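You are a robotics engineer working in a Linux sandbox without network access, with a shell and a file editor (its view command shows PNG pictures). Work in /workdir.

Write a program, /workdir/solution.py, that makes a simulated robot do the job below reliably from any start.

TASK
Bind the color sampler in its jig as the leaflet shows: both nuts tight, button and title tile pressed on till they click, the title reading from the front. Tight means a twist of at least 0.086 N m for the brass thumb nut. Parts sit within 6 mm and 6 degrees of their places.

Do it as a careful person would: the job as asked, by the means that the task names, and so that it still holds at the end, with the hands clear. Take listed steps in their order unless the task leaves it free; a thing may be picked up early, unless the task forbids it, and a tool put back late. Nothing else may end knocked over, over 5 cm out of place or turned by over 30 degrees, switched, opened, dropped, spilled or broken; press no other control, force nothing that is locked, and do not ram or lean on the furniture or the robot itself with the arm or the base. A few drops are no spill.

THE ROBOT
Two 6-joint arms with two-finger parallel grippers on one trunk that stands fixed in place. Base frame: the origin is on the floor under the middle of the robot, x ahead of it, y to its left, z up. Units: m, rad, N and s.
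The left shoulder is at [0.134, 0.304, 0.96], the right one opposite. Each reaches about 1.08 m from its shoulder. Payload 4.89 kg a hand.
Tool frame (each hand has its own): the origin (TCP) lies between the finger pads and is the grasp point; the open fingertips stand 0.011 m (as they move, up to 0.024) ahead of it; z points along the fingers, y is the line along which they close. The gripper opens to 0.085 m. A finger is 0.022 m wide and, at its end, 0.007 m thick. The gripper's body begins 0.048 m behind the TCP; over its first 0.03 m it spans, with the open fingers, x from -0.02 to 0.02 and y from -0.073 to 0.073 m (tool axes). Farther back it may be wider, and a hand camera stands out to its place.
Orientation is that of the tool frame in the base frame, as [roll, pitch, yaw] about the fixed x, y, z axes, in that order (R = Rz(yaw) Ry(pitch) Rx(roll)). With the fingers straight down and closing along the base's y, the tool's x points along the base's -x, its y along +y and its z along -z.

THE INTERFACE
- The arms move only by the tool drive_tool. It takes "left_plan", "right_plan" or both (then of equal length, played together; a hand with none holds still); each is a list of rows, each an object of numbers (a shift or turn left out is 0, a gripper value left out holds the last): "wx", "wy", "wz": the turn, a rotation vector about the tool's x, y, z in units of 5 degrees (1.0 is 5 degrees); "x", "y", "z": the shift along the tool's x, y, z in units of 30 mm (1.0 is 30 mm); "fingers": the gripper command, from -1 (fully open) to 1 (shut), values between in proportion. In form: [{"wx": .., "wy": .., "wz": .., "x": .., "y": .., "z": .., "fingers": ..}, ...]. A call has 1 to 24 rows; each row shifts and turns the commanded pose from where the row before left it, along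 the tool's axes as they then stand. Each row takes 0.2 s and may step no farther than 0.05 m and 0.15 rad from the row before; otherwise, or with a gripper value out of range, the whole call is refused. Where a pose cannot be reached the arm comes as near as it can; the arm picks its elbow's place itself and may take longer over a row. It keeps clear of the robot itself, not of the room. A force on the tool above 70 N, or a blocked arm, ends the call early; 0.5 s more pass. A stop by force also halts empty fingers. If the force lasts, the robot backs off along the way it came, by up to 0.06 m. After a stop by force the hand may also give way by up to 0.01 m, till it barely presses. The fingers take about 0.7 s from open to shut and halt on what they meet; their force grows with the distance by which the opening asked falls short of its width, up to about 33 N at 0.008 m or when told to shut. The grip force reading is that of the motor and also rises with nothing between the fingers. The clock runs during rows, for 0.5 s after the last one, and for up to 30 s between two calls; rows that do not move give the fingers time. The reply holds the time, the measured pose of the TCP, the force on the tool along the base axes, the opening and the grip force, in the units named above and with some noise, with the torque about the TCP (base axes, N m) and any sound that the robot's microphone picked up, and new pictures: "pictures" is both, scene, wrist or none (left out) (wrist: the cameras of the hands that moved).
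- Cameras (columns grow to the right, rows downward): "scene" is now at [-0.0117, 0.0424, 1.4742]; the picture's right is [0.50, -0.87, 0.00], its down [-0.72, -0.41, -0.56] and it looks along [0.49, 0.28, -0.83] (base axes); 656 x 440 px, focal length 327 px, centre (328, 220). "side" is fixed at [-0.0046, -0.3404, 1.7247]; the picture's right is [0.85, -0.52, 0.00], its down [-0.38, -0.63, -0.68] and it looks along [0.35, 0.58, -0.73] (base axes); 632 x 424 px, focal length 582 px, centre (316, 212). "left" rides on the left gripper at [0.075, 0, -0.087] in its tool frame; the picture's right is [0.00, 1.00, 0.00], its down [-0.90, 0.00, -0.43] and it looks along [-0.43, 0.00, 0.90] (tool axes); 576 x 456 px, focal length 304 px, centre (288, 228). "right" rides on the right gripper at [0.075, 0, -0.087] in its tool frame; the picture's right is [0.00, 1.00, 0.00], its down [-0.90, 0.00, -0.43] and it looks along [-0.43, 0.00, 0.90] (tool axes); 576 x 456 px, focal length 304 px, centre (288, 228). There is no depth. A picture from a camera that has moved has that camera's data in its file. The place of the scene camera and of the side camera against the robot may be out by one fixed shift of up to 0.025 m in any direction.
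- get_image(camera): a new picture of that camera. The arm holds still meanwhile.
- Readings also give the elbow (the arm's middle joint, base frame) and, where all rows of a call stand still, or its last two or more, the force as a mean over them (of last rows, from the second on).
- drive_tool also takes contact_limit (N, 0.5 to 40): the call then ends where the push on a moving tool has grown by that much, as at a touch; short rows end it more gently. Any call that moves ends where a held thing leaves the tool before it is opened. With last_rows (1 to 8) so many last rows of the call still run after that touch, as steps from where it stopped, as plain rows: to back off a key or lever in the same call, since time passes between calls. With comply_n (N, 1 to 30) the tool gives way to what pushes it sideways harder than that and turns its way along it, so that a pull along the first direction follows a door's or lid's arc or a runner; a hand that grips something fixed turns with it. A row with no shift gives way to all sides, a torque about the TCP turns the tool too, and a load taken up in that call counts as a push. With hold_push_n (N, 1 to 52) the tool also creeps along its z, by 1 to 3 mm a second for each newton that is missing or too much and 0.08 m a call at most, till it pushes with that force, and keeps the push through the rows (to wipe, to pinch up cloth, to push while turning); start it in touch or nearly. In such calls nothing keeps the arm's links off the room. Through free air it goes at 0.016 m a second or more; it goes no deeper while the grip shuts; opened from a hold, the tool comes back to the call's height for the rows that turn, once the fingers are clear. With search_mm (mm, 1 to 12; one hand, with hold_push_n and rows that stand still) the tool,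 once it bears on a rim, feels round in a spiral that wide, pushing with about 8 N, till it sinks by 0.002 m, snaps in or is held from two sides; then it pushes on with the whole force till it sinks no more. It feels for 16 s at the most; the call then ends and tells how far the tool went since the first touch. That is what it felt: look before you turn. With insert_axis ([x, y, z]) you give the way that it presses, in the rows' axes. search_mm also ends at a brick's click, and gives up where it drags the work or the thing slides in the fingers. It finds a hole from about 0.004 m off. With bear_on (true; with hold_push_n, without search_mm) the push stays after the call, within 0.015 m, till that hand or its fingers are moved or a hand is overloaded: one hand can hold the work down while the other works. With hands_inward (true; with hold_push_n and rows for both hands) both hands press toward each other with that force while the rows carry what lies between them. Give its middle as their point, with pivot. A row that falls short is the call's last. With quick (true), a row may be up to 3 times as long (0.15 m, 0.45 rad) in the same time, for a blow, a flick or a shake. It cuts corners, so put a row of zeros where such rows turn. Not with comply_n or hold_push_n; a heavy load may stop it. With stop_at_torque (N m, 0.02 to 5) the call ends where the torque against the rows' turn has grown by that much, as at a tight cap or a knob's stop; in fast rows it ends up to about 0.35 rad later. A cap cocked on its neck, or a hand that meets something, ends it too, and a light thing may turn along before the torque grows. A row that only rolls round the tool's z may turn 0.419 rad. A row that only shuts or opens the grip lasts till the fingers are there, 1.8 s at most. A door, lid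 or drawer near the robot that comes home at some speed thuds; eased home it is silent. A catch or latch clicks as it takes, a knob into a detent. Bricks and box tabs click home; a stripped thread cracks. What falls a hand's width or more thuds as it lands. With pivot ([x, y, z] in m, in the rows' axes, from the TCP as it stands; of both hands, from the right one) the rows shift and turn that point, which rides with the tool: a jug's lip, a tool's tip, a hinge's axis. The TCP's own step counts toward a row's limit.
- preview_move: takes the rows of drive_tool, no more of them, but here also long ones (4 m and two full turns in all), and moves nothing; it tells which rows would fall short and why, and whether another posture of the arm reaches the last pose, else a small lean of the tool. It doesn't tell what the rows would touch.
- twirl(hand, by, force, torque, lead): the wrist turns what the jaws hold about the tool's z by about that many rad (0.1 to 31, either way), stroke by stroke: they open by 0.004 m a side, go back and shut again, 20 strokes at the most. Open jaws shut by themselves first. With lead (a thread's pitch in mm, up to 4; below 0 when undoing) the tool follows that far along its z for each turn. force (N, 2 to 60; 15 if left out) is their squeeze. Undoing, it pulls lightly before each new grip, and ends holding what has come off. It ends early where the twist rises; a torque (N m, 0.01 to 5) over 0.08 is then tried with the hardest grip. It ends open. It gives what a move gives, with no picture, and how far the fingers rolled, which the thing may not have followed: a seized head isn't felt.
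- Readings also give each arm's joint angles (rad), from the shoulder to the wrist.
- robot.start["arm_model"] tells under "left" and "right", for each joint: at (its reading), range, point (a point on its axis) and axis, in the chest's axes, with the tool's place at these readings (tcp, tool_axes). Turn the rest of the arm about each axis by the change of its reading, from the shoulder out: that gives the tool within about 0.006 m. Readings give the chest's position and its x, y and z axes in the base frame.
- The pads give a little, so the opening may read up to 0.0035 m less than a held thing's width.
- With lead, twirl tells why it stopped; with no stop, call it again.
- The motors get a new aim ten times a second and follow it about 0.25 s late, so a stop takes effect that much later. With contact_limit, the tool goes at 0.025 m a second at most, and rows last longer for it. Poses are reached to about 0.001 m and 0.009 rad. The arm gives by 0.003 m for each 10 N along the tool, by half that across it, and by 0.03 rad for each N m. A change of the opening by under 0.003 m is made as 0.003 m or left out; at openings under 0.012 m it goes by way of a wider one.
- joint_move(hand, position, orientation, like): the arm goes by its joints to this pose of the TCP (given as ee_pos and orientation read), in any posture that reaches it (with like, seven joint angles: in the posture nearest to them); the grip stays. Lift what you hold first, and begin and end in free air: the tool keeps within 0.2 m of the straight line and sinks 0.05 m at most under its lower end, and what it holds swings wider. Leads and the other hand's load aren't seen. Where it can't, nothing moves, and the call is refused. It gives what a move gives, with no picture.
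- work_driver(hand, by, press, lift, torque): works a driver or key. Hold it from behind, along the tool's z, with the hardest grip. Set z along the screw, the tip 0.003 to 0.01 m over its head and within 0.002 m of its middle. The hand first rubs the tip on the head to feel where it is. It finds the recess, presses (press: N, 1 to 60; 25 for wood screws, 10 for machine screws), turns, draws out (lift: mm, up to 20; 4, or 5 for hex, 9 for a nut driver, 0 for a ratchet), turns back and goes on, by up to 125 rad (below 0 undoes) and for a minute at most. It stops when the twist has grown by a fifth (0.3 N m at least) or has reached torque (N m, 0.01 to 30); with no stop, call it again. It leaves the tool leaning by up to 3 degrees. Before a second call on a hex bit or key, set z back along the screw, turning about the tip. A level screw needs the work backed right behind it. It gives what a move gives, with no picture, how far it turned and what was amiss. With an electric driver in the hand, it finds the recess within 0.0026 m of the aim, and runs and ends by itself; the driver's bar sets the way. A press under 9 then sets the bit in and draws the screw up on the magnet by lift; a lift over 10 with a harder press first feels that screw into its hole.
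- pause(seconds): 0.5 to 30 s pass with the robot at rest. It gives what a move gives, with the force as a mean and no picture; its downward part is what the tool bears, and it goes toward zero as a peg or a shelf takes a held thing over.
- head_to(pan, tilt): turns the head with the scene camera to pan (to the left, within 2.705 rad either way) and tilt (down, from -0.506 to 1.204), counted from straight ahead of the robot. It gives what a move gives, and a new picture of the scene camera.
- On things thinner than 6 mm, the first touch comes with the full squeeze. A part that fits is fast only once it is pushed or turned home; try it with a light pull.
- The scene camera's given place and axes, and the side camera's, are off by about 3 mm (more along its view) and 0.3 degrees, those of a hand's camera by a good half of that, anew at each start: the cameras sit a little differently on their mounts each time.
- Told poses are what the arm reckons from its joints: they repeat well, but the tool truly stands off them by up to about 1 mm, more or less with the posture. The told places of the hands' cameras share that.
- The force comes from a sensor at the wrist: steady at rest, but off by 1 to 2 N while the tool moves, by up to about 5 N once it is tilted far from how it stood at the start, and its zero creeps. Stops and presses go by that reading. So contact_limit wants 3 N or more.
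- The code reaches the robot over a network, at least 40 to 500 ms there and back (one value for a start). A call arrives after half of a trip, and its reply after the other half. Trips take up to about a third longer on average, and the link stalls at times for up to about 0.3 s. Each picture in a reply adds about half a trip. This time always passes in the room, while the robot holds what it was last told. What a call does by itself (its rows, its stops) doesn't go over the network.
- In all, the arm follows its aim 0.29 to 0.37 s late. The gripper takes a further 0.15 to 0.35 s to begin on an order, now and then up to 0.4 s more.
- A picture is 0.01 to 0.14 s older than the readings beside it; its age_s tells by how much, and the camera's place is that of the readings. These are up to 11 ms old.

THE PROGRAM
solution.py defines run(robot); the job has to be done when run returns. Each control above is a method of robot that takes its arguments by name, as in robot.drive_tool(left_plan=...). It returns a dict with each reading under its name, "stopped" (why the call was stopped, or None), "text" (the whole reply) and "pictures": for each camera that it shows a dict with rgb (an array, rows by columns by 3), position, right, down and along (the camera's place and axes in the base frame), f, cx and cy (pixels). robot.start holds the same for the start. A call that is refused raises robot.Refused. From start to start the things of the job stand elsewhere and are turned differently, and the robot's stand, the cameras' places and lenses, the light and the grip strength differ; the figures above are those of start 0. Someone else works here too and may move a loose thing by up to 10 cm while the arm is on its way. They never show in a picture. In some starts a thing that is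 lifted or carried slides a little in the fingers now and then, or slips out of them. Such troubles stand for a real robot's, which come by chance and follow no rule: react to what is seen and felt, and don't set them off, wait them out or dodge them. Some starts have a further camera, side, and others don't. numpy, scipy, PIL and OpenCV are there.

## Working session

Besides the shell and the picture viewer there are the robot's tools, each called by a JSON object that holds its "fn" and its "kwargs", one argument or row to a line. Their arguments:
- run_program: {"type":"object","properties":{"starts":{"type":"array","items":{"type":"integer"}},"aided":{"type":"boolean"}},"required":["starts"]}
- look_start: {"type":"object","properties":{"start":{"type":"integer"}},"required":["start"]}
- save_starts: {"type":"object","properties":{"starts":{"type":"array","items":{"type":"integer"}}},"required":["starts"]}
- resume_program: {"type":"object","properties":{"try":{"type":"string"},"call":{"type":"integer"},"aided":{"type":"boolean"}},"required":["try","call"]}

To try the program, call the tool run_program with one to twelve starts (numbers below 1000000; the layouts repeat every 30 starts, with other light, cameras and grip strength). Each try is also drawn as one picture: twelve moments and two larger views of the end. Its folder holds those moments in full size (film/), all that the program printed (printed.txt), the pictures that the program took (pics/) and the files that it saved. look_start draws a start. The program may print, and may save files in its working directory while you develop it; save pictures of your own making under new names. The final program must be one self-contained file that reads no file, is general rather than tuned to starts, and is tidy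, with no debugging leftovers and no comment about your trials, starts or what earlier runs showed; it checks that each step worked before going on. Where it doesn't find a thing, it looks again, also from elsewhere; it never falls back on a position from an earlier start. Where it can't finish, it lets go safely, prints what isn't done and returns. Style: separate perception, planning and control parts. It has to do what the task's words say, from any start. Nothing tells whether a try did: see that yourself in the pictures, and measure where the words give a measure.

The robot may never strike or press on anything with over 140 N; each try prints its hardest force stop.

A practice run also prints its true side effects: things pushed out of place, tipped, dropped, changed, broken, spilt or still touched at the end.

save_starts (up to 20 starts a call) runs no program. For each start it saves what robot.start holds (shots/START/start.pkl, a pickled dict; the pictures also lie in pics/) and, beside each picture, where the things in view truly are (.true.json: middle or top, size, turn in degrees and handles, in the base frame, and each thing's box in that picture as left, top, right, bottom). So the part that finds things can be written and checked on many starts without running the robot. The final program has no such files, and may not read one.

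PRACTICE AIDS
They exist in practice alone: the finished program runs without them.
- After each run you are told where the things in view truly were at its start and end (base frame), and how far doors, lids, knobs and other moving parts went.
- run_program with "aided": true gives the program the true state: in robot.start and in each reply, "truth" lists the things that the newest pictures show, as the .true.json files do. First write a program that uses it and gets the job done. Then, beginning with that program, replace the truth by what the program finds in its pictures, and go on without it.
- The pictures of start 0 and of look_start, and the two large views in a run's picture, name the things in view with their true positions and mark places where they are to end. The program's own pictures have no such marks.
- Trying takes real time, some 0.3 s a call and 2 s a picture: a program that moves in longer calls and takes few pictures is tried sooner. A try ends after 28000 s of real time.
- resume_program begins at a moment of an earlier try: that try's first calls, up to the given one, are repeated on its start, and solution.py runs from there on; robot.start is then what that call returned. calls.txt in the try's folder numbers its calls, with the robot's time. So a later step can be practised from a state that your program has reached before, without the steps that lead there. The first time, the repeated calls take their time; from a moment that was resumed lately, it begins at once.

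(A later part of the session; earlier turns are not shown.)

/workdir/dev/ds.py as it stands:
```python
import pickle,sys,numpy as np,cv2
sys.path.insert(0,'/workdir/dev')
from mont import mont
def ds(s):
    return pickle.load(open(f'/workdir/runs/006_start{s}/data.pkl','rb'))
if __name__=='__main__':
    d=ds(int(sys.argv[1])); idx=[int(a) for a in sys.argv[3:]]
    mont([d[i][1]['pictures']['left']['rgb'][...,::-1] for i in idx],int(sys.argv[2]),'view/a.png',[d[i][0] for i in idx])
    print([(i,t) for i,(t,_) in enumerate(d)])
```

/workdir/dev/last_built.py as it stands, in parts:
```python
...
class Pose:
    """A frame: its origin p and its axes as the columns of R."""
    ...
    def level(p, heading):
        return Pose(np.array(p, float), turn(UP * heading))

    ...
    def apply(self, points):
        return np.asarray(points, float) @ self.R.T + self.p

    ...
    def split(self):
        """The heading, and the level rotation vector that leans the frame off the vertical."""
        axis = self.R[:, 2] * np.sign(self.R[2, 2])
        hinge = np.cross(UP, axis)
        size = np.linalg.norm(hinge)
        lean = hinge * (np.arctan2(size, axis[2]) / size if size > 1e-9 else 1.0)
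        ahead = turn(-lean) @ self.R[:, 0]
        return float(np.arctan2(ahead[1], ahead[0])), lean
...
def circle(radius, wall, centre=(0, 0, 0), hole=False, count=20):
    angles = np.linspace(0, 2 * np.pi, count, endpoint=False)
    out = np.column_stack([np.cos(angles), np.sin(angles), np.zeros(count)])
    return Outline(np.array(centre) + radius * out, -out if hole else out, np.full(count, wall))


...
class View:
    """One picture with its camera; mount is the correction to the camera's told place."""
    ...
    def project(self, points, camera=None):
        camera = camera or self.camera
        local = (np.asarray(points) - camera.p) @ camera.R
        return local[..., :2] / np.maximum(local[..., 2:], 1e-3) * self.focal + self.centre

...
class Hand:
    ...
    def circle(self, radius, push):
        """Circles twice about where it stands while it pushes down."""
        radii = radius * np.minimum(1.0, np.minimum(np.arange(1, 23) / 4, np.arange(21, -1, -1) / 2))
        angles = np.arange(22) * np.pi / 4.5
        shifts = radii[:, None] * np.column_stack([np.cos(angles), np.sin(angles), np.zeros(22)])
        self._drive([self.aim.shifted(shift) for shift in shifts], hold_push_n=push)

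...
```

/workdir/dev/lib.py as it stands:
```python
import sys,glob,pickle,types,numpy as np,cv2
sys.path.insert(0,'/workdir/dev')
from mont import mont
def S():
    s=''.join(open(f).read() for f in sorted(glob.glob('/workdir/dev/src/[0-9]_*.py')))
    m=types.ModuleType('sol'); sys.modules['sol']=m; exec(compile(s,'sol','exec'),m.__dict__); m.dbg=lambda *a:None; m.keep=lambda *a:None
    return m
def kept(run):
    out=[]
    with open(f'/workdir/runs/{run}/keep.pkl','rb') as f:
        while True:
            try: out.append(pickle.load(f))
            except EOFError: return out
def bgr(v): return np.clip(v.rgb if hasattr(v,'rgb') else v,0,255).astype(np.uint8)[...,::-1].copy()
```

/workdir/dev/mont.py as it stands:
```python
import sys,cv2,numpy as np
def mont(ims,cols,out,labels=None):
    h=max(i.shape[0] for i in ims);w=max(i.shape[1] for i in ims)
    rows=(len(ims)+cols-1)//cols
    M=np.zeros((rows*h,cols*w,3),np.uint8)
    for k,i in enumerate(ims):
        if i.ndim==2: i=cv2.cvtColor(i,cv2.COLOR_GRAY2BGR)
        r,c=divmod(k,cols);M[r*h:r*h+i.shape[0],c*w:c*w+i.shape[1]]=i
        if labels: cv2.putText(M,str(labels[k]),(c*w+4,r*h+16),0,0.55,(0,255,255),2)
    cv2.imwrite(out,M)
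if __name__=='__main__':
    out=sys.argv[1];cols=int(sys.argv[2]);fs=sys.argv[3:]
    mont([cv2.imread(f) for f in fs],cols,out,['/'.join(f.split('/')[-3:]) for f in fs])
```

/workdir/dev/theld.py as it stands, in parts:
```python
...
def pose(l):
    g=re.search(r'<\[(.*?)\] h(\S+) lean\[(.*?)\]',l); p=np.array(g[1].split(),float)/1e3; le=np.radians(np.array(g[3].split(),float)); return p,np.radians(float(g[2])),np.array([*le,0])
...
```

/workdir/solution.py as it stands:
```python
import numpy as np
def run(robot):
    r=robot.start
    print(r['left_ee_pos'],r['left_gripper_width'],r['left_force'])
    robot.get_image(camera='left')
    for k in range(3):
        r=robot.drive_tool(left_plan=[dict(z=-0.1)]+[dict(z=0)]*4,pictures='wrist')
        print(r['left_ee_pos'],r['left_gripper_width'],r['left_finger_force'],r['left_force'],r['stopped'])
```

View /workdir/view/a.png

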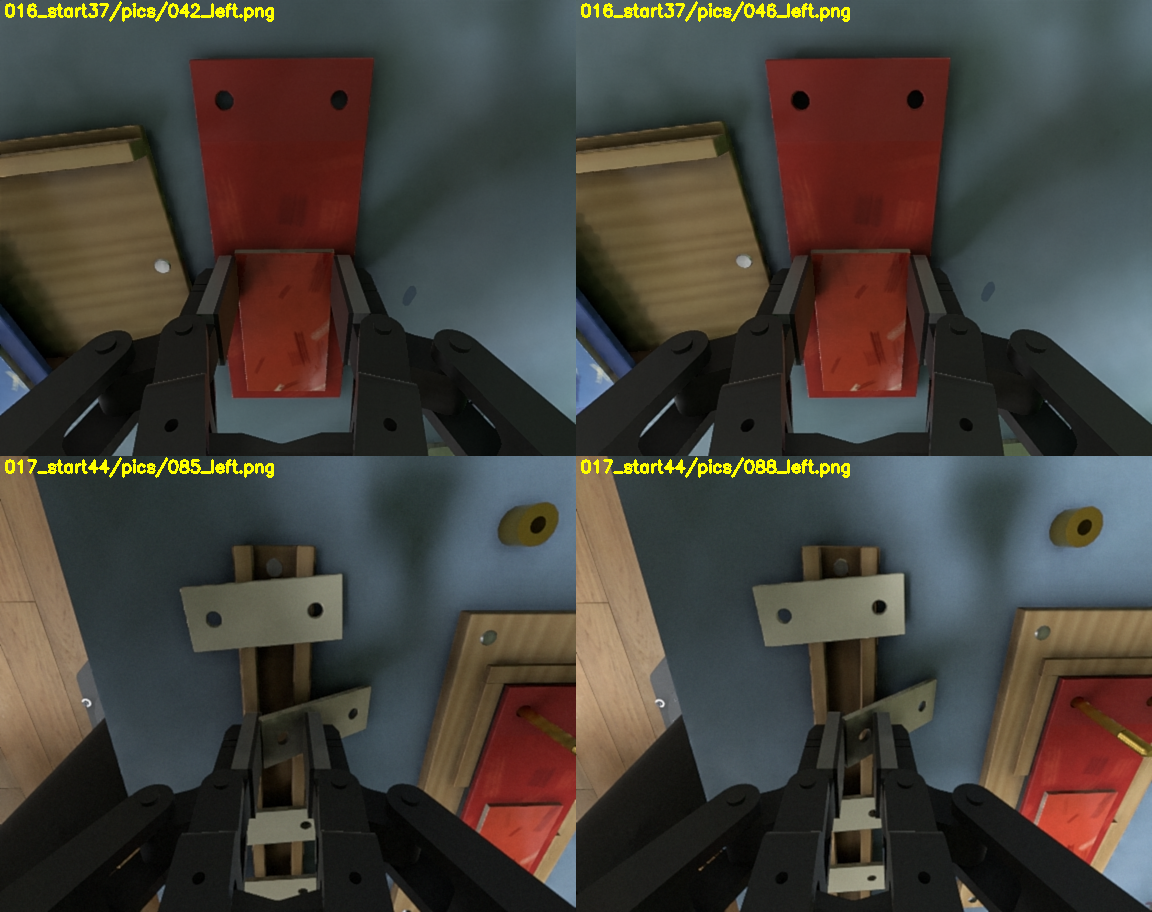

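```bash
cd /workdir && grep -n "" runs/015_start36/log.txt | sed -n '38,86p' | cut -c1-190; grep -n "" runs/015_start35/log.txt | sed -n '40,78p' | cut -c1-190
```

```text
38:  drive n17 <[ 419.23  574.28 1000.  ] h180.00 lean[  0.   -11.46]> 
39:    t49.9 <[ 419.85  574.73 1001.46] h179.78 lean[ -0.13 -11.52]> F [-0.1, -0.4, 0.6] [0.05, 0.01, 0.04] w 0.0848 0.1 
40:  view 7
41:sightings green leaf [(<[339.23  42.28 756.08] h78.00 lean[0. 0.]>, 0.39)]
42:sightings yellow leaf [(<[363.23 603.28 756.08] h96.00 lean[0. 0.]>, 0.9)]
43:sightings red leaf [(<[543.23 597.28 756.08] h90.00 lean[0. 0.]>, 0.96)]
44:sightings green leaf [(<[339.23  42.28 756.08] h78.00 lean[0. 0.]>, 0.39)]
45:  drive n18 <[339.23  42.28 836.58] h78.00 lean[ 0. -0.]> 
46:    t62.6 <[338.25  42.13 835.86] h77.92 lean[ 0.11 -0.05]> F [0.2, -0.1, 0.1] [0.0, 0.03, 0.0] w 0.0848 0.0 
47:  view 8
48:  drive n6 <[378.36  33.97 836.58] h78.00 lean[ 0. -0.]> 
49:    t65.8 <[378.55  34.43 836.86] h77.92 lean[ 0.11 -0.05]> F [0.1, 0.3, 0.6] [-0.06, 0.0, 0.0] w 0.0848 0.1 
50:  view 9
51:INSPECT green leaf 0.84 Fit(pose=<[325.93  33.47 746.15] h-91.25 lean[ 1.59 -9.18]>, support=0.5916666666666667, count=360) True
52:  drive n24 <[325.93  33.47 836.58] h-91.25 lean[ 0. -0.]> 
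53:    t72.8 <[325.85  33.83 836.86] h-91.21 lean[0.23 0.09]> F [-0.5, -0.2, 0.6] [0.05, -0.09, 0.01] w 0.0848 0.0 
54:  drive n3 <[325.93  33.47 836.58] h-91.25 lean[ 0. -0.]> 
55:    t74.5 <[325.85  33.93 836.76] h-91.27 lean[0.23 0.09]> F [-0.2, -0.4, 0.6] [0.05, -0.05, 0.0] w 0.0848 0.1 
56:  view 10
57:  drive n5 <[365.92  32.6  836.58] h-91.25 lean[ 0. -0.]> 
58:    t77.5 <[365.95  32.23 836.66] h-91.27 lean[0.23 0.09]> F [0.5, 0.3, 1.0] [-0.06, 0.06, 0.0] w 0.0848 0.1 
59:  view 11
60:INSPECT green leaf 0.9 Fit(pose=<[323.11  42.89 754.56] h89.10 lean[  0.52 -28.36]>, support=0.9028213166144201, count=319) True
61:  drive n24 <[323.11  42.89 836.58] h89.10 lean[ 0. -0.]> 
62:    t84.4 <[322.65  42.43 836.46] h89.09 lean[0.   0.02]> F [-0.2, 0.2, 1.1] [-0.02, -0.05, 0.02] w 0.0848 0.0 
63:  drive n2 <[323.11  42.89 836.58] h89.10 lean[ 0. -0.]> 
64:    t86.1 <[322.65  42.53 836.46] h89.21 lean[-0.06  0.03]> F [0.2, 0.0, 0.9] [0.01, 0.02, 0.0] w 0.0848 0.0 
65:  view 12
66:  drive n6 <[363.11  42.25 836.58] h89.10 lean[ 0. -0.]> 
67:    t89.2 <[363.65  42.03 836.86] h89.21 lean[-0.06  0.03]> F [-0.2, -0.2, 0.7] [0.03, -0.04, 0.0] w 0.0848 0.0 
68:  view 13
69:INSPECT green leaf 0.87 Fit(pose=<[323.36  38.15 753.4 ] h88.43 lean[  1.71 -26.41]>, support=0.7178683385579937, count=319) True
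70:  drive n5 <[363.65  42.03 836.86] h89.10 lean[ 0. -0.]> 
71:    t92.8 <[363.55  41.93 836.86] h89.21 lean[-0.06  0.03]> F [-0.5, 0.0, 0.8] [-0.01, -0.08, 0.01] w 0.0661 0.1 
72:  drive n7 <[322.73  37.9  796.04] h88.86 lean[ 2.24 -5.8 ]> 
73:    t95.4 <[322.45  38.63 796.06] h88.75 lean[ 2.17 -5.87]> F [0.2, -0.5, 1.7] [0.06, 0.06, 0.02] w 0.0661 0.0 
74:  view 14
75:HOVER Fit(pose=<[323.48  37.54 753.58] h88.73 lean[  1.71 -26.41]>, support=0.7421383647798742, count=159) [ 0.1248 -0.6024  0.    ]
76:   miss [ 0.3967 -1.3312 -0.    ]
77:  drive n7 <[322.85  37.3  796.06] h88.86 lean[ 2.24 -5.8 ]> 
78:    t98.6 <[322.85  37.33 796.26] h88.75 lean[ 2.17 -5.87]> F [0.3, 0.9, 0.7] [-0.13, 0.06, 0.01] w 0.0661 0.1 
79:   miss [-0.0033 -0.0312 -0.    ]
80:  drive n24 <[322.85  37.33 761.11] h88.86 lean[ 2.24 -5.8 ]> {'contact_limit': 4}
81:    t104.7 <[324.15  36.63 761.36] h88.75 lean[ 2.17 -5.75]> F [0.0, -0.2, 1.9] [0.0, 0.02, 0.02] w 0.0661 0.1 stopped in row 24 (left hand): touch
82:  drive n4 <[324.15  36.63 762.88] h88.86 lean[ 2.24 -5.8 ]> 
83:    t106.5 <[324.15  36.53 762.46] h88.75 lean[ 2.17 -5.87]> F [0.1, -0.5, 1.6] [0.06, 0.03, 0.01] w 0.0661 0.1 
84:  drive n5 <[324.15  36.53 762.46] h88.86 lean[ 2.24 -5.8 ]> 
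85:    t109.0 <[324.75  35.93 769.06] h88.72 lean[ 1.9  -5.06]> F [-2.0, 3.2, 16.3] [-0.15, 0.48, 0.01] w 0.0461 25.9 
86:  drive n5 <[324.75  35.93 769.06] h88.86 lean[ 2.24 -5.8 ]> 
40:  view 7
41:sightings green leaf [(<[349.4   26.8  756.57] h90.00 lean[0. 0.]>, 0.72)]
42:sightings yellow leaf [(<[343.4  575.8  756.57] h72.00 lean[0. 0.]>, 0.47)]
43:sightings red leaf [(<[541.4  599.8  756.57] h90.00 lean[0. 0.]>, 0.97)]
44:sightings yellow leaf [(<[343.4  575.8  756.57] h72.00 lean[0. 0.]>, 0.47)]
45:  drive n18 <[343.4  575.8  837.07] h72.00 lean[ 0. -0.]> 
46:    t57.3 <[343.68 575.83 836.56] h71.91 lean[-0.01 -0.03]> F [-0.2, 0.5, -0.6] [-0.07, -0.01, 0.0] w 0.0852 0.0 
47:  view 8
48:  drive n5 <[381.44 563.44 837.07] h72.00 lean[ 0. -0.]> 
49:    t59.9 <[381.58 562.83 837.06] h71.91 lean[-0.01 -0.03]> F [-0.4, -0.2, -0.9] [0.02, -0.05, 0.0] w 0.0852 0.2 
50:  view 9
51:INSPECT yellow leaf 0.72 Fit(pose=<[325.12 569.62 745.92] h92.41 lean[-0.26 -6.35]>, support=0.6772151898734177, count=316) True
52:  drive n5 <[381.58 562.83 837.06] h72.00 lean[ 0. -0.]> 
53:    t63.0 <[381.48 562.83 837.06] h71.91 lean[-0.01 -0.03]> F [-0.4, -0.3, -0.9] [0.02, -0.03, 0.0] w 0.0664 0.1 
54:  drive n10 <[323.52 569.7  776.33] h92.41 lean[-0.29 -5.75]> 
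55:    t66.0 <[323.38 569.43 776.76] h92.33 lean[-0.28 -5.84]> F [0.1, 0.2, -0.4] [-0.03, 0.01, 0.0] w 0.0664 0.1 
56:  view 10
57:HOVER Fit(pose=<[325.26 570.19 745.92] h92.56 lean[-0.26 -6.35]>, support=0.5186721991701245, count=241) [0.1357 0.5652 0.    ]
58:   miss [ 0.2765  0.8356 -0.    ]
59:  drive n10 <[323.38 569.43 761.83] h92.41 lean[-0.29 -5.75]> {'contact_limit': 4}
60:    t69.3 <[323.68 570.33 761.66] h92.33 lean[-0.28 -5.84]> F [0.1, 0.2, -0.9] [-0.04, 0.0, 0.01] w 0.0664 0.2 
61:  drive n5 <[323.68 570.33 761.66] h92.41 lean[-0.29 -5.75]> 
62:    t71.9 <[323.38 570.43 763.76] h92.44 lean[-0.28 -5.49]> F [-4.2, 0.1, 6.5] [0.1, 0.05, -0.02] w 0.0552 32.7 
63:HELD <[-0.16  0.15 17.94] h-0.12 lean[-0.85 -0.02]> <[-0.16  0.   17.94] h-0.00 lean[-0.85 -0.02]>
64:  drive n10 <[323.38 570.43 837.07] h92.41 lean[-0.29 -5.75]> 
65:    t74.8 <[323.68 569.83 834.86] h92.46 lean[-0.56 -5.74]> F [0.6, -0.2, -1.3] [0.02, 0.09, -0.01] w 0.0552 32.6 
66:  drive n17 <[490.55 314.12 837.07] h90.60 lean[0.01 0.85]> 
67:    t79.2 <[489.28 313.43 836.96] h90.70 lean[0.05 0.72]> F [-0.1, 0.3, -0.8] [-0.04, 0.0, 0.01] w 0.0552 32.3 
68:  view 11
69:WATCH Fit(pose=<[-0.84 -0.44 18.5 ] h0.18 lean[-0.85  0.11]>, support=0.4036144578313253, count=166)
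70:SETBACK special the yellow leaf cannot be made out in the fingers t 79.2
71:  drive n20 <[323.38 570.43 778.76] h92.44 lean[-0.28 -5.49]> 
72:    t84.8 <[324.18 571.33 779.26] h92.44 lean[-0.17 -5.49]> F [-0.2, 0.1, -0.1] [-0.03, -0.02, 0.0] w 0.0552 32.2 
73:  drive n10 <[324.18 571.33 764.26] h92.44 lean[-0.28 -5.49]> {'contact_limit': 4}
74:    t88.0 <[324.78 571.53 764.46] h92.44 lean[-0.17 -5.49]> F [-0.2, 1.0, -0.8] [-0.13, -0.01, -0.01] w 0.0552 32.2 stopped in row 10 (left hand): touch
75:  drive n5 <[324.78 571.53 764.46] h92.44 lean[-0.28 -5.49]> 
76:    t90.4 <[324.68 571.53 764.46] h92.44 lean[-0.17 -5.49]> F [-0.2, 1.1, -0.8] [-0.15, -0.02, -0.01] w 0.0708 0.1 
77:  drive n10 <[324.68 571.53 840.  ] h92.44 lean[-0.28 -5.49]> 
78:    t93.3 <[324.48 571.03 839.46] h92.44 lean[-0.17 -5.49]> F [-0.4, 0.3, -1.3] [-0.04, -0.07, 0.0] w 0.0708 0.1 
```

```bash
cd /workdir && cat > dev/showv.py <<'EOF'
import sys; sys.path.insert(0,'/workdir/dev')
from lib import *
# usage: showv.py out cols run:view ...
ims=[];labs=[];cache={}
for a in sys.argv[3:]:
    r,vs=a.split(':')
    if r not in cache: cache[r]=[o for t,o in kept(r) if t=='view']
    for v in vs.split(','):
        ims.append(bgr(cache[r][int(v)][0]['rgb'])); labs.append(f'{r}:{v}')
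mont(ims,int(sys.argv[2]),sys.argv[1],labs)
EOF
python3 dev/showv.py view/a.png 3 015_start35:8,9,11 015_start36:12,13,14
```

```text
(no output)
```

View /workdir/view/a.png

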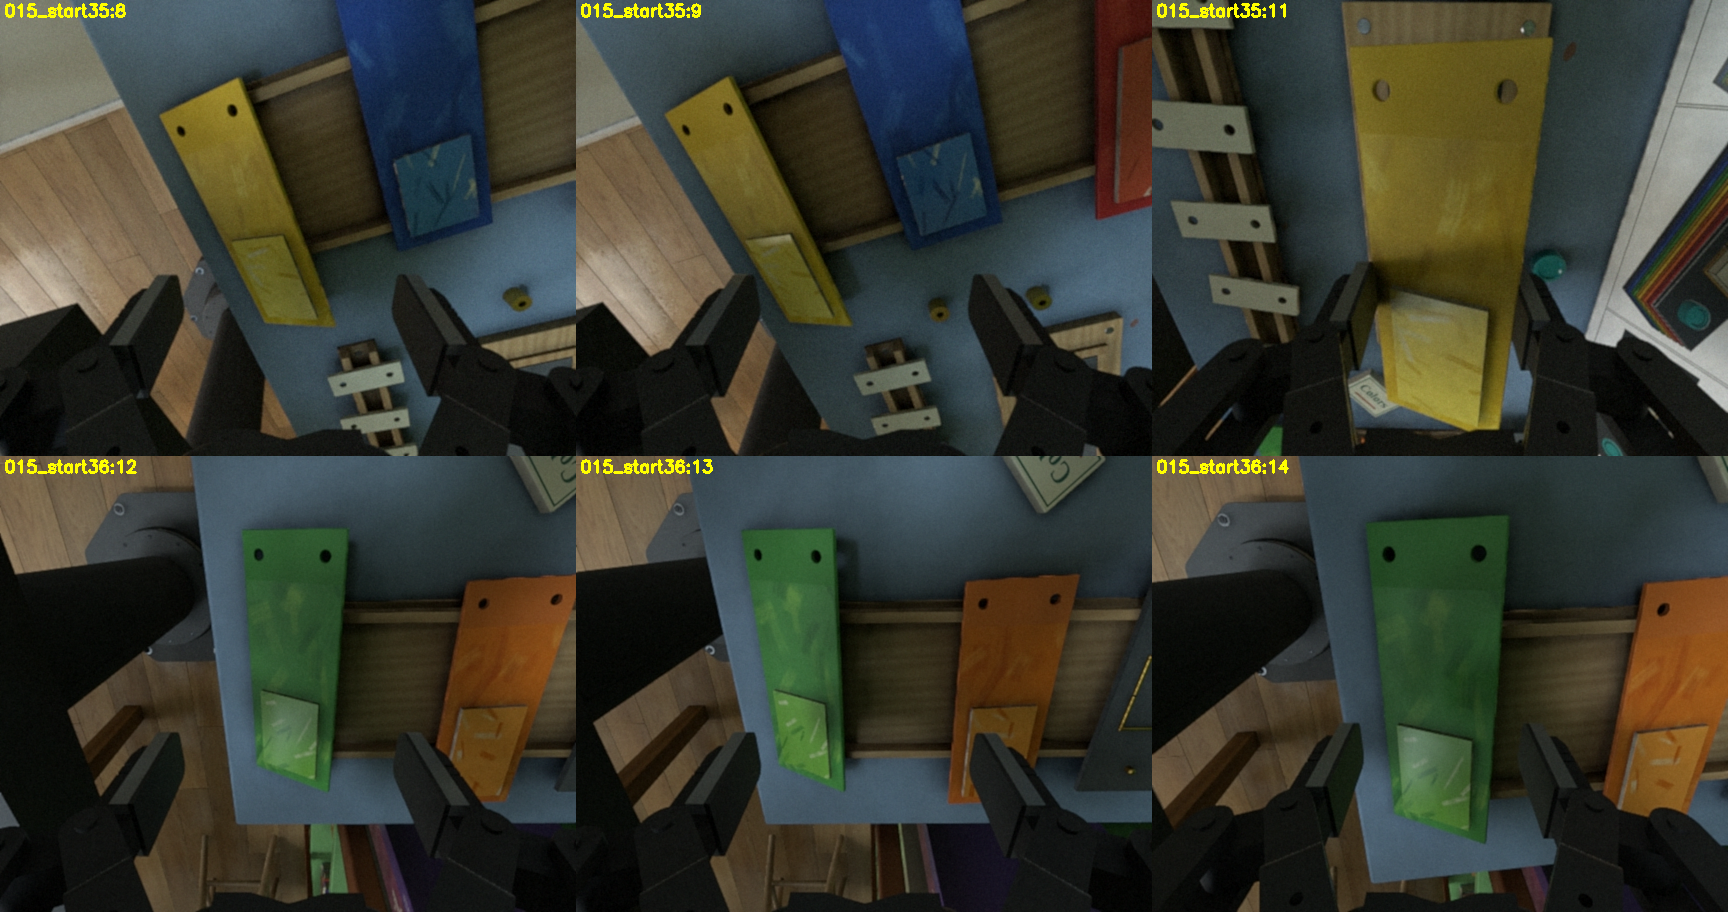

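```bash
cd /workdir && for s in 36 37 40; do echo "## $s"; awk '/===== button 0/{f=1} f' runs/015_start$s/log.txt | grep -E "view|INSPECT|HOVER" | grep -B2 -E "INSPECT|HOVER" | cut -c1-130 | head -14; done
```

```text
## 36
  view 54
  view 55
INSPECT button 0.94 Fit(pose=<[523.69 183.47 738.95] h90.00 lean[0. 0.]>, support=0.48333333333333334, count=120) False
--
  view 60
  view 61
INSPECT button 0.94 Fit(pose=<[521.28 186.12 747.03] h90.00 lean[0. 0.]>, support=0.7868852459016393, count=122) True
  view 62
HOVER Fit(pose=<[521.44 186.05 747.05] h90.00 lean[0. 0.]>, support=0.88, count=50) [ 0.1617 -0.0783  0.    ]
--
  view 64
  view 65
INSPECT title tile 0.92 Fit(pose=<[450.85 155.65 747.68] h-46.67 lean[0. 0.]>, support=0.9709821428571429, count=448) True
  view 66
## 37
  view 47
  view 48
INSPECT button 0.94 Fit(pose=<[531.54 182.79 738.71] h90.00 lean[0. 0.]>, support=0.5, count=122) False
--
  view 53
  view 54
INSPECT button 0.94 Fit(pose=<[529.67 185.74 757.03] h90.00 lean[0. 0.]>, support=0.5166666666666667, count=120) False
--
  view 58
  view 59
INSPECT button 0.94 Fit(pose=<[529.09 185.75 757.34] h90.00 lean[0. 0.]>, support=0.44537815126050423, count=119) False
--
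  view 64
  view 65
## 40
  view 42
  view 43
INSPECT button 0.93 Fit(pose=<[472.52 144.08 756.06] h90.00 lean[0. 0.]>, support=0.5966386554621849, count=119) True
  view 44
HOVER Fit(pose=<[472.55 144.59 756.03] h90.00 lean[0. 0.]>, support=0.56, count=50) [ 0.0374  0.5093 -0.    ]
--
  view 48
  view 49
INSPECT button 0.92 Fit(pose=<[473.22 144.78 764.12] h90.00 lean[0. 0.]>, support=0.4957983193277311, count=119) False
--
  view 54
  view 55
INSPECT button 0.93 Fit(pose=<[474.17 141.87 737.36] h90.00 lean[0. 0.]>, support=0.43902439024390244, count=123) False
--
```

```bash
cd /workdir && cat > dev/tb.py <<'EOF'
import sys; sys.path.insert(0,'/workdir/dev')
from lib import *
m=S()
def V(run,k,cache={}):
    if run not in cache: cache[run]=[o for t,o in kept(run) if t=='view']
    pic,p,R,op,mount,tr=cache[run][k]
    return m.View(pic,mount,op)
def crop(v,pose,outline=None,half=40,z=6):
    c=v.project(pose.p); x,y=int(c[0]),int(c[1])
    im=np.pad(bgr(v),((half,half),(half,half),(0,0)))[y:y+2*half,x:x+2*half]
    im=cv2.resize(np.clip(im*1.5,0,255).astype(np.uint8),None,fx=z,fy=z,interpolation=cv2.INTER_CUBIC)
    if outline is not None:
        for q in v.project(pose.apply(outline.points)):
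            cv2.circle(im,tuple(int(a) for a in ((q-[x-half,y-half]+0.5)*z)),1,(0,0,255),-1)
    return im
if __name__=='__main__':
    ims=[]
    for run,ks,p in (('015_start37',(47,48),(0.529,0.186,0.7484)),('015_start40',(42,43),(0.473,0.145,0.748)),('015_start36',(54,55),(0.5213,0.186,0.7476))):
        for k in ks: ims.append(crop(V(run,k),m.Pose.level(p,np.pi/2),m.BUTTON.outline))
    mont(ims,3,'/workdir/view/a.png')
EOF
python3 dev/tb.py
```

```text
(no output)
```

View /workdir/view/a.png

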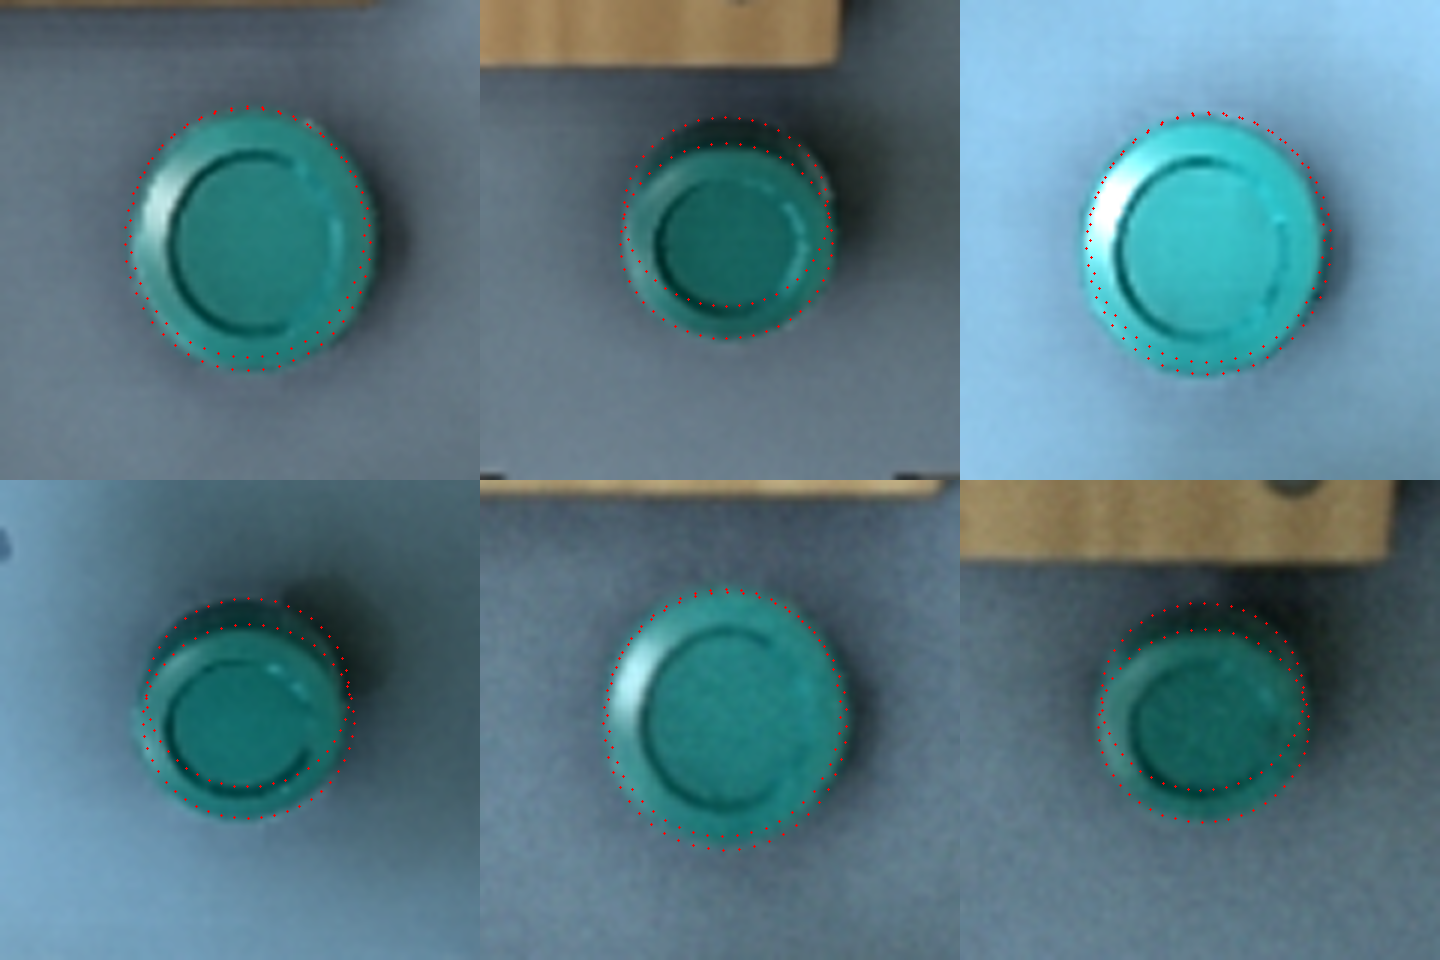

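```bash
cd /workdir && cp dev/last_built.py solution.py && python3 - <<'EOF'
import sys; sys.path.insert(0,'/workdir/dev')
from lib import *
k=[o for t,o in kept('015_start35') if t=='view']
print(k[8][5])
EOF
cat dev/tsearch.py | head -30; cat dev/tsmall.py
```

```text
[{'name': 'blue painted leaf', 'centre': [0.429, 0.615, 0.757], 'size': [0.16, 0.058, 0.006], 'yaw': -88.0, 'tilt': 0, 'foot_top_z': [0.754, 0.76]}, {'name': 'cream spacer strip', 'centre': [0.36, 0.425, 0.755], 'size': [0.024, 0.058, 0.003], 'yaw': -90.0, 'tilt': 0, 'foot_top_z': [0.754, 0.757]}, {'name': 'green painted leaf', 'centre': [0.346, 0.029, 0.757], 'size': [0.16, 0.058, 0.006], 'yaw': -91.0, 'tilt': 0, 'foot_top_z': [0.754, 0.76]}, {'name': 'cream spacer strip', 'centre': [0.356, 0.368, 0.755], 'size': [0.024, 0.058, 0.003], 'yaw': -93.0, 'tilt': 0, 'foot_top_z': [0.754, 0.757]}, {'name': 'yellow painted leaf', 'centre': [0.322, 0.577, 0.756], 'size': [0.16, 0.058, 0.006], 'yaw': -88.0, 'tilt': 25, 'foot_top_z': [0.74, 0.772]}, {'name': 'cream spacer strip', 'centre': [0.356, 0.312, 0.755], 'size': [0.024, 0.058, 0.003], 'yaw': -93.0, 'tilt': 0, 'foot_top_z': [0.754, 0.757]}, {'name': 'orange painted leaf', 'centre': [0.438, 0.011, 0.757], 'size': [0.16, 0.058, 0.006], 'yaw': -97.0, 'tilt': 0, 'foot_top_z': [0.754, 0.76]}, {'name': 'cream spacer strip', 'centre': [0.36, 0.257, 0.755], 'size': [0.024, 0.058, 0.003], 'yaw': -100.0, 'tilt': 0, 'foot_top_z': [0.754, 0.757]}, {'name': 'red painted leaf', 'centre': [0.545, 0.6, 0.757], 'size': [0.16, 0.058, 0.006], 'yaw': -90.0, 'tilt': 0, 'foot_top_z': [0.754, 0.76]}, {'name': 'cream spacer strip', 'centre': [0.357, 0.197, 0.755], 'size': [0.024, 0.058, 0.003], 'yaw': -86.0, 'tilt': 0, 'foot_top_z': [0.754, 0.757]}, {'name': 'black front cover', 'centre':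 [0.545, 0.03, 0.758], 'size': [0.16, 0.058, 0.009], 'yaw': -90.0, 'tilt': 0, 'foot_top_z': [0.754, 0.763]}, {'name': 'brass thumb nut', 'centre': [0.41, 0.472, 0.745], 'size': [0.014, 0.014, 0.011], 'yaw': -108.0, 'tilt': 0, 'foot_top_z': [0.74, 0.751]}, {'name': 'brass thumb nut', 'centre': [0.482, 0.46, 0.745], 'size': [0.014, 0.014, 0.011], 'yaw': -121.0, 'tilt': 0, 'foot_top_z': [0.74, 0.751]}, {'name': 'title tile', 'centre': [0.43, 0.14, 0.744], 'size': [0.046, 0.032, 0.008], 'yaw': -55.0, 'tilt': 0, 'foot_top_z': [0.74, 0.748]}, {'name': 'teal button', 'centre': [0.563, 0.277, 0.745], 'size': [0.022, 0.022, 0.01], 'yaw': -100.0, 'tilt': 0, 'foot_top_z': [0.74, 0.749]}, {'name': 'black sample album', 'centre': [0.535, -0.373, 1.088], 'size': [0.04, 0.208, 0.203], 'yaw': -90.0, 'tilt': 0, 'foot_top_z': [0.987, 1.19]}]
import sys,time; sys.path.insert(0,'/workdir/dev')
from ds import *; from lib import *; import geo
m=S()
NAME={'blue leaf':'blue painted leaf','green leaf':'green painted leaf','yellow leaf':'yellow painted leaf','orange leaf':'orange painted leaf','red leaf':'red painted leaf','front cover':'black front cover','spacer':'cream spacer strip','nut':'brass thumb nut','button':'teal button','title tile':'title tile'}
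kinds=[k for k in dict.fromkeys(m.STACK)]+[m.NUT,m.BUTTON,m.TILE]
if __name__=='__main__':
  for s in (35,36,37,40,42,44,46,47,50,52,57,58):
    d=ds(s); T={}
    for _,r in d:
        for t in r.get('truth') or []: T[(t['name'],tuple(t['centre']))]=t
    T=list(T.values())
    jy=[t for t in T if t['name']=='black front cover'][0]['centre'][1]+.285
    views=[m.View(d[i][1]['pictures']['left'],opening=0.085) for i in (1,2)]
    t0=time.time(); out=[]; pal=m.Palette(views[0],(0.28,jy-.1),(0.6,jy+.4))
    j=sum([m.search(v,pal,m.JIG,(0.3,-0.1),(0.7,0.8),0.748) for v in views],[])
    out.append('jig '+' '.join(f'{x.score:.2f}({(x.pose.p[0]-.49)*1e3:.0f},{(x.pose.p[1]-jy)*1e3:.0f})' for x in j))
    for k in kinds:
        z=0.7565 if k.plate else 0.74+k.height
        f=sum([m.search(v,pal,k,(0.27,jy-.42),(0.68,jy+.42),z,0.2) for v in views],[])
        f=[x for x in f if not(x.pose.p[0]>0.6 and abs(x.pose.p[1]-jy+.02)<.21)]
        tt=[t for t in T if t['name']==NAME[k.name]]
        got=[]; used=set()
        for t in tt:
            c=[x for x in f if np.linalg.norm(x.pose.p[:2]-t['centre'][:2])<0.015]
            used|={id(x) for x in c}
            got.append(max([x.score for x in c],default=0))
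        false=[x for x in f if id(x) not in used]
        out.append(f"{k.name[:6]} {min(got):.2f}"+''.join(f' !{x.score:.2f}({x.pose.p[0]:.2f},{x.pose.p[1]-jy:.2f})' for x in sorted(false,key=lambda x:-x.score)[:2]))
    print(s,f'{time.time()-t0:.1f}s',' | '.join(out))
import sys,time; sys.path.insert(0,'/workdir/dev')
from tsearch import *
MM=1e-3
data={}
for s in (40,42,44,50,52,57):
    d=ds(s); T={}
    for _,r in d:
        for t in r.get('truth') or []: T[(t['name'],tuple(t['centre']))]=t
    T=list(T.values())
    jy=[t for t in T if t['name']=='black front cover'][0]['centre'][1]+.285
    V=lambda i,mt=np.zeros(6): m.View(d[i][1]['pictures']['left'],mt,0.085)
    mount,jf=m.calibrate([V(i) for i in (3,4,5,6,7)],m.Pose.level([.49,jy,.752],np.pi/2))
    off=jf.pose.p[:2]-[.49,jy]
    pal=m.Palette(V(1),(0.28,jy-.1),(0.6,jy+.4))
    for i in range(8,len(d)):
        v=V(i,mount)
        t=min([t for t in T if t['name']==d[i][0]],key=lambda t:np.linalg.norm(v.tool.p[:2]-t['centre'][:2]))
        data.setdefault(d[i][0],[]).append((v,np.array(t['centre'][:2])+off,np.radians(t['yaw']+180),pal))
def resid(views,o,poses,reach=2.5):
    out=[]
    for v,p in zip(views,poses):
        mt=m.match_edges(v,o,p,reach); e=-mt.misses(v,p); out.append(np.median(e[mt.weight>.1]) if (mt.weight>.1).any() else np.nan)
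    return np.round(out,1)
if __name__=='__main__':
  for h in (7,7.5,8,8.5,9):
   for r in (10.7,11,11.2):
    o=m.circle((0,0,0),r*MM,h*MM,count=48)+m.circle((0,0,-h*MM),r*MM,-h*MM,count=48)
    F=[m.fit_outline([v],o,m.Pose.level([*c,.74+h*MM],hd),[3*MM,3*MM,0,0,0,0],(4,3,2,1.5)) for v,c,hd,_ in data['teal button']]
    print('button',h,r,np.round([f.support for f in F],2),np.mean([f.pose.p[:2]-c for f,(v,c,_,_) in zip(F,data['teal button'])],0)*1e3)
  for h in (10.5,11,11.5):
   for r in (6.8,7):
    o=m.circle((0,0,0),r*MM,h*MM,count=40)+m.circle((0,0,-h*MM),r*MM,-h*MM,count=40)+m.circle((0,0,0),2.5*MM,0,hole=True)
    F=[m.fit_outline([v],o,m.Pose.level([*c,.74+h*MM],hd),[3*MM,3*MM,0,0,0,0],(4,3,2,1.5)) for v,c,hd,_ in data['brass thumb nut']]
    print('nut',h,r,np.round([f.support for f in F],2),np.mean([f.pose.p[:2]-c for f,(v,c,_,_) in zip(F,data['brass thumb nut'])],0)*1e3)
  for sh in (0,0.5,1,1.5):
    sp=1.5*MM
    line=m.rectangle(27.6*MM,2*MM,0,spacing=sp); line.points[:,1]+=8.1*MM
    parts=dict(top=m.rectangle(46*MM,32*MM,7*MM,z=-sh*MM,spacing=sp),foot=m.rectangle(46*MM,32*MM,-7*MM,z=-8*MM,spacing=sp),inner=m.rectangle(40.6*MM,26.6*MM,0,spacing=sp),line=line)
    o=sum(list(parts.values())[1:],parts['top'])
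    F=[m.fit_outline([v],o,m.Pose.level([*c,.748],hd),[3*MM,3*MM,0,0,0,.05],(2,1.5,1.5)) for v,c,hd,_ in data['title tile']]
    print('tile',sh,np.round([f.support for f in F],2),np.mean([f.pose.p[:2]-c for f,(v,c,_,_) in zip(F,data['title tile'])],0)*1e3)
    for n,p in parts.items(): print('   ',n,resid([x[0] for x in data['title tile']],p,[f.pose for f in F],1.5))
```

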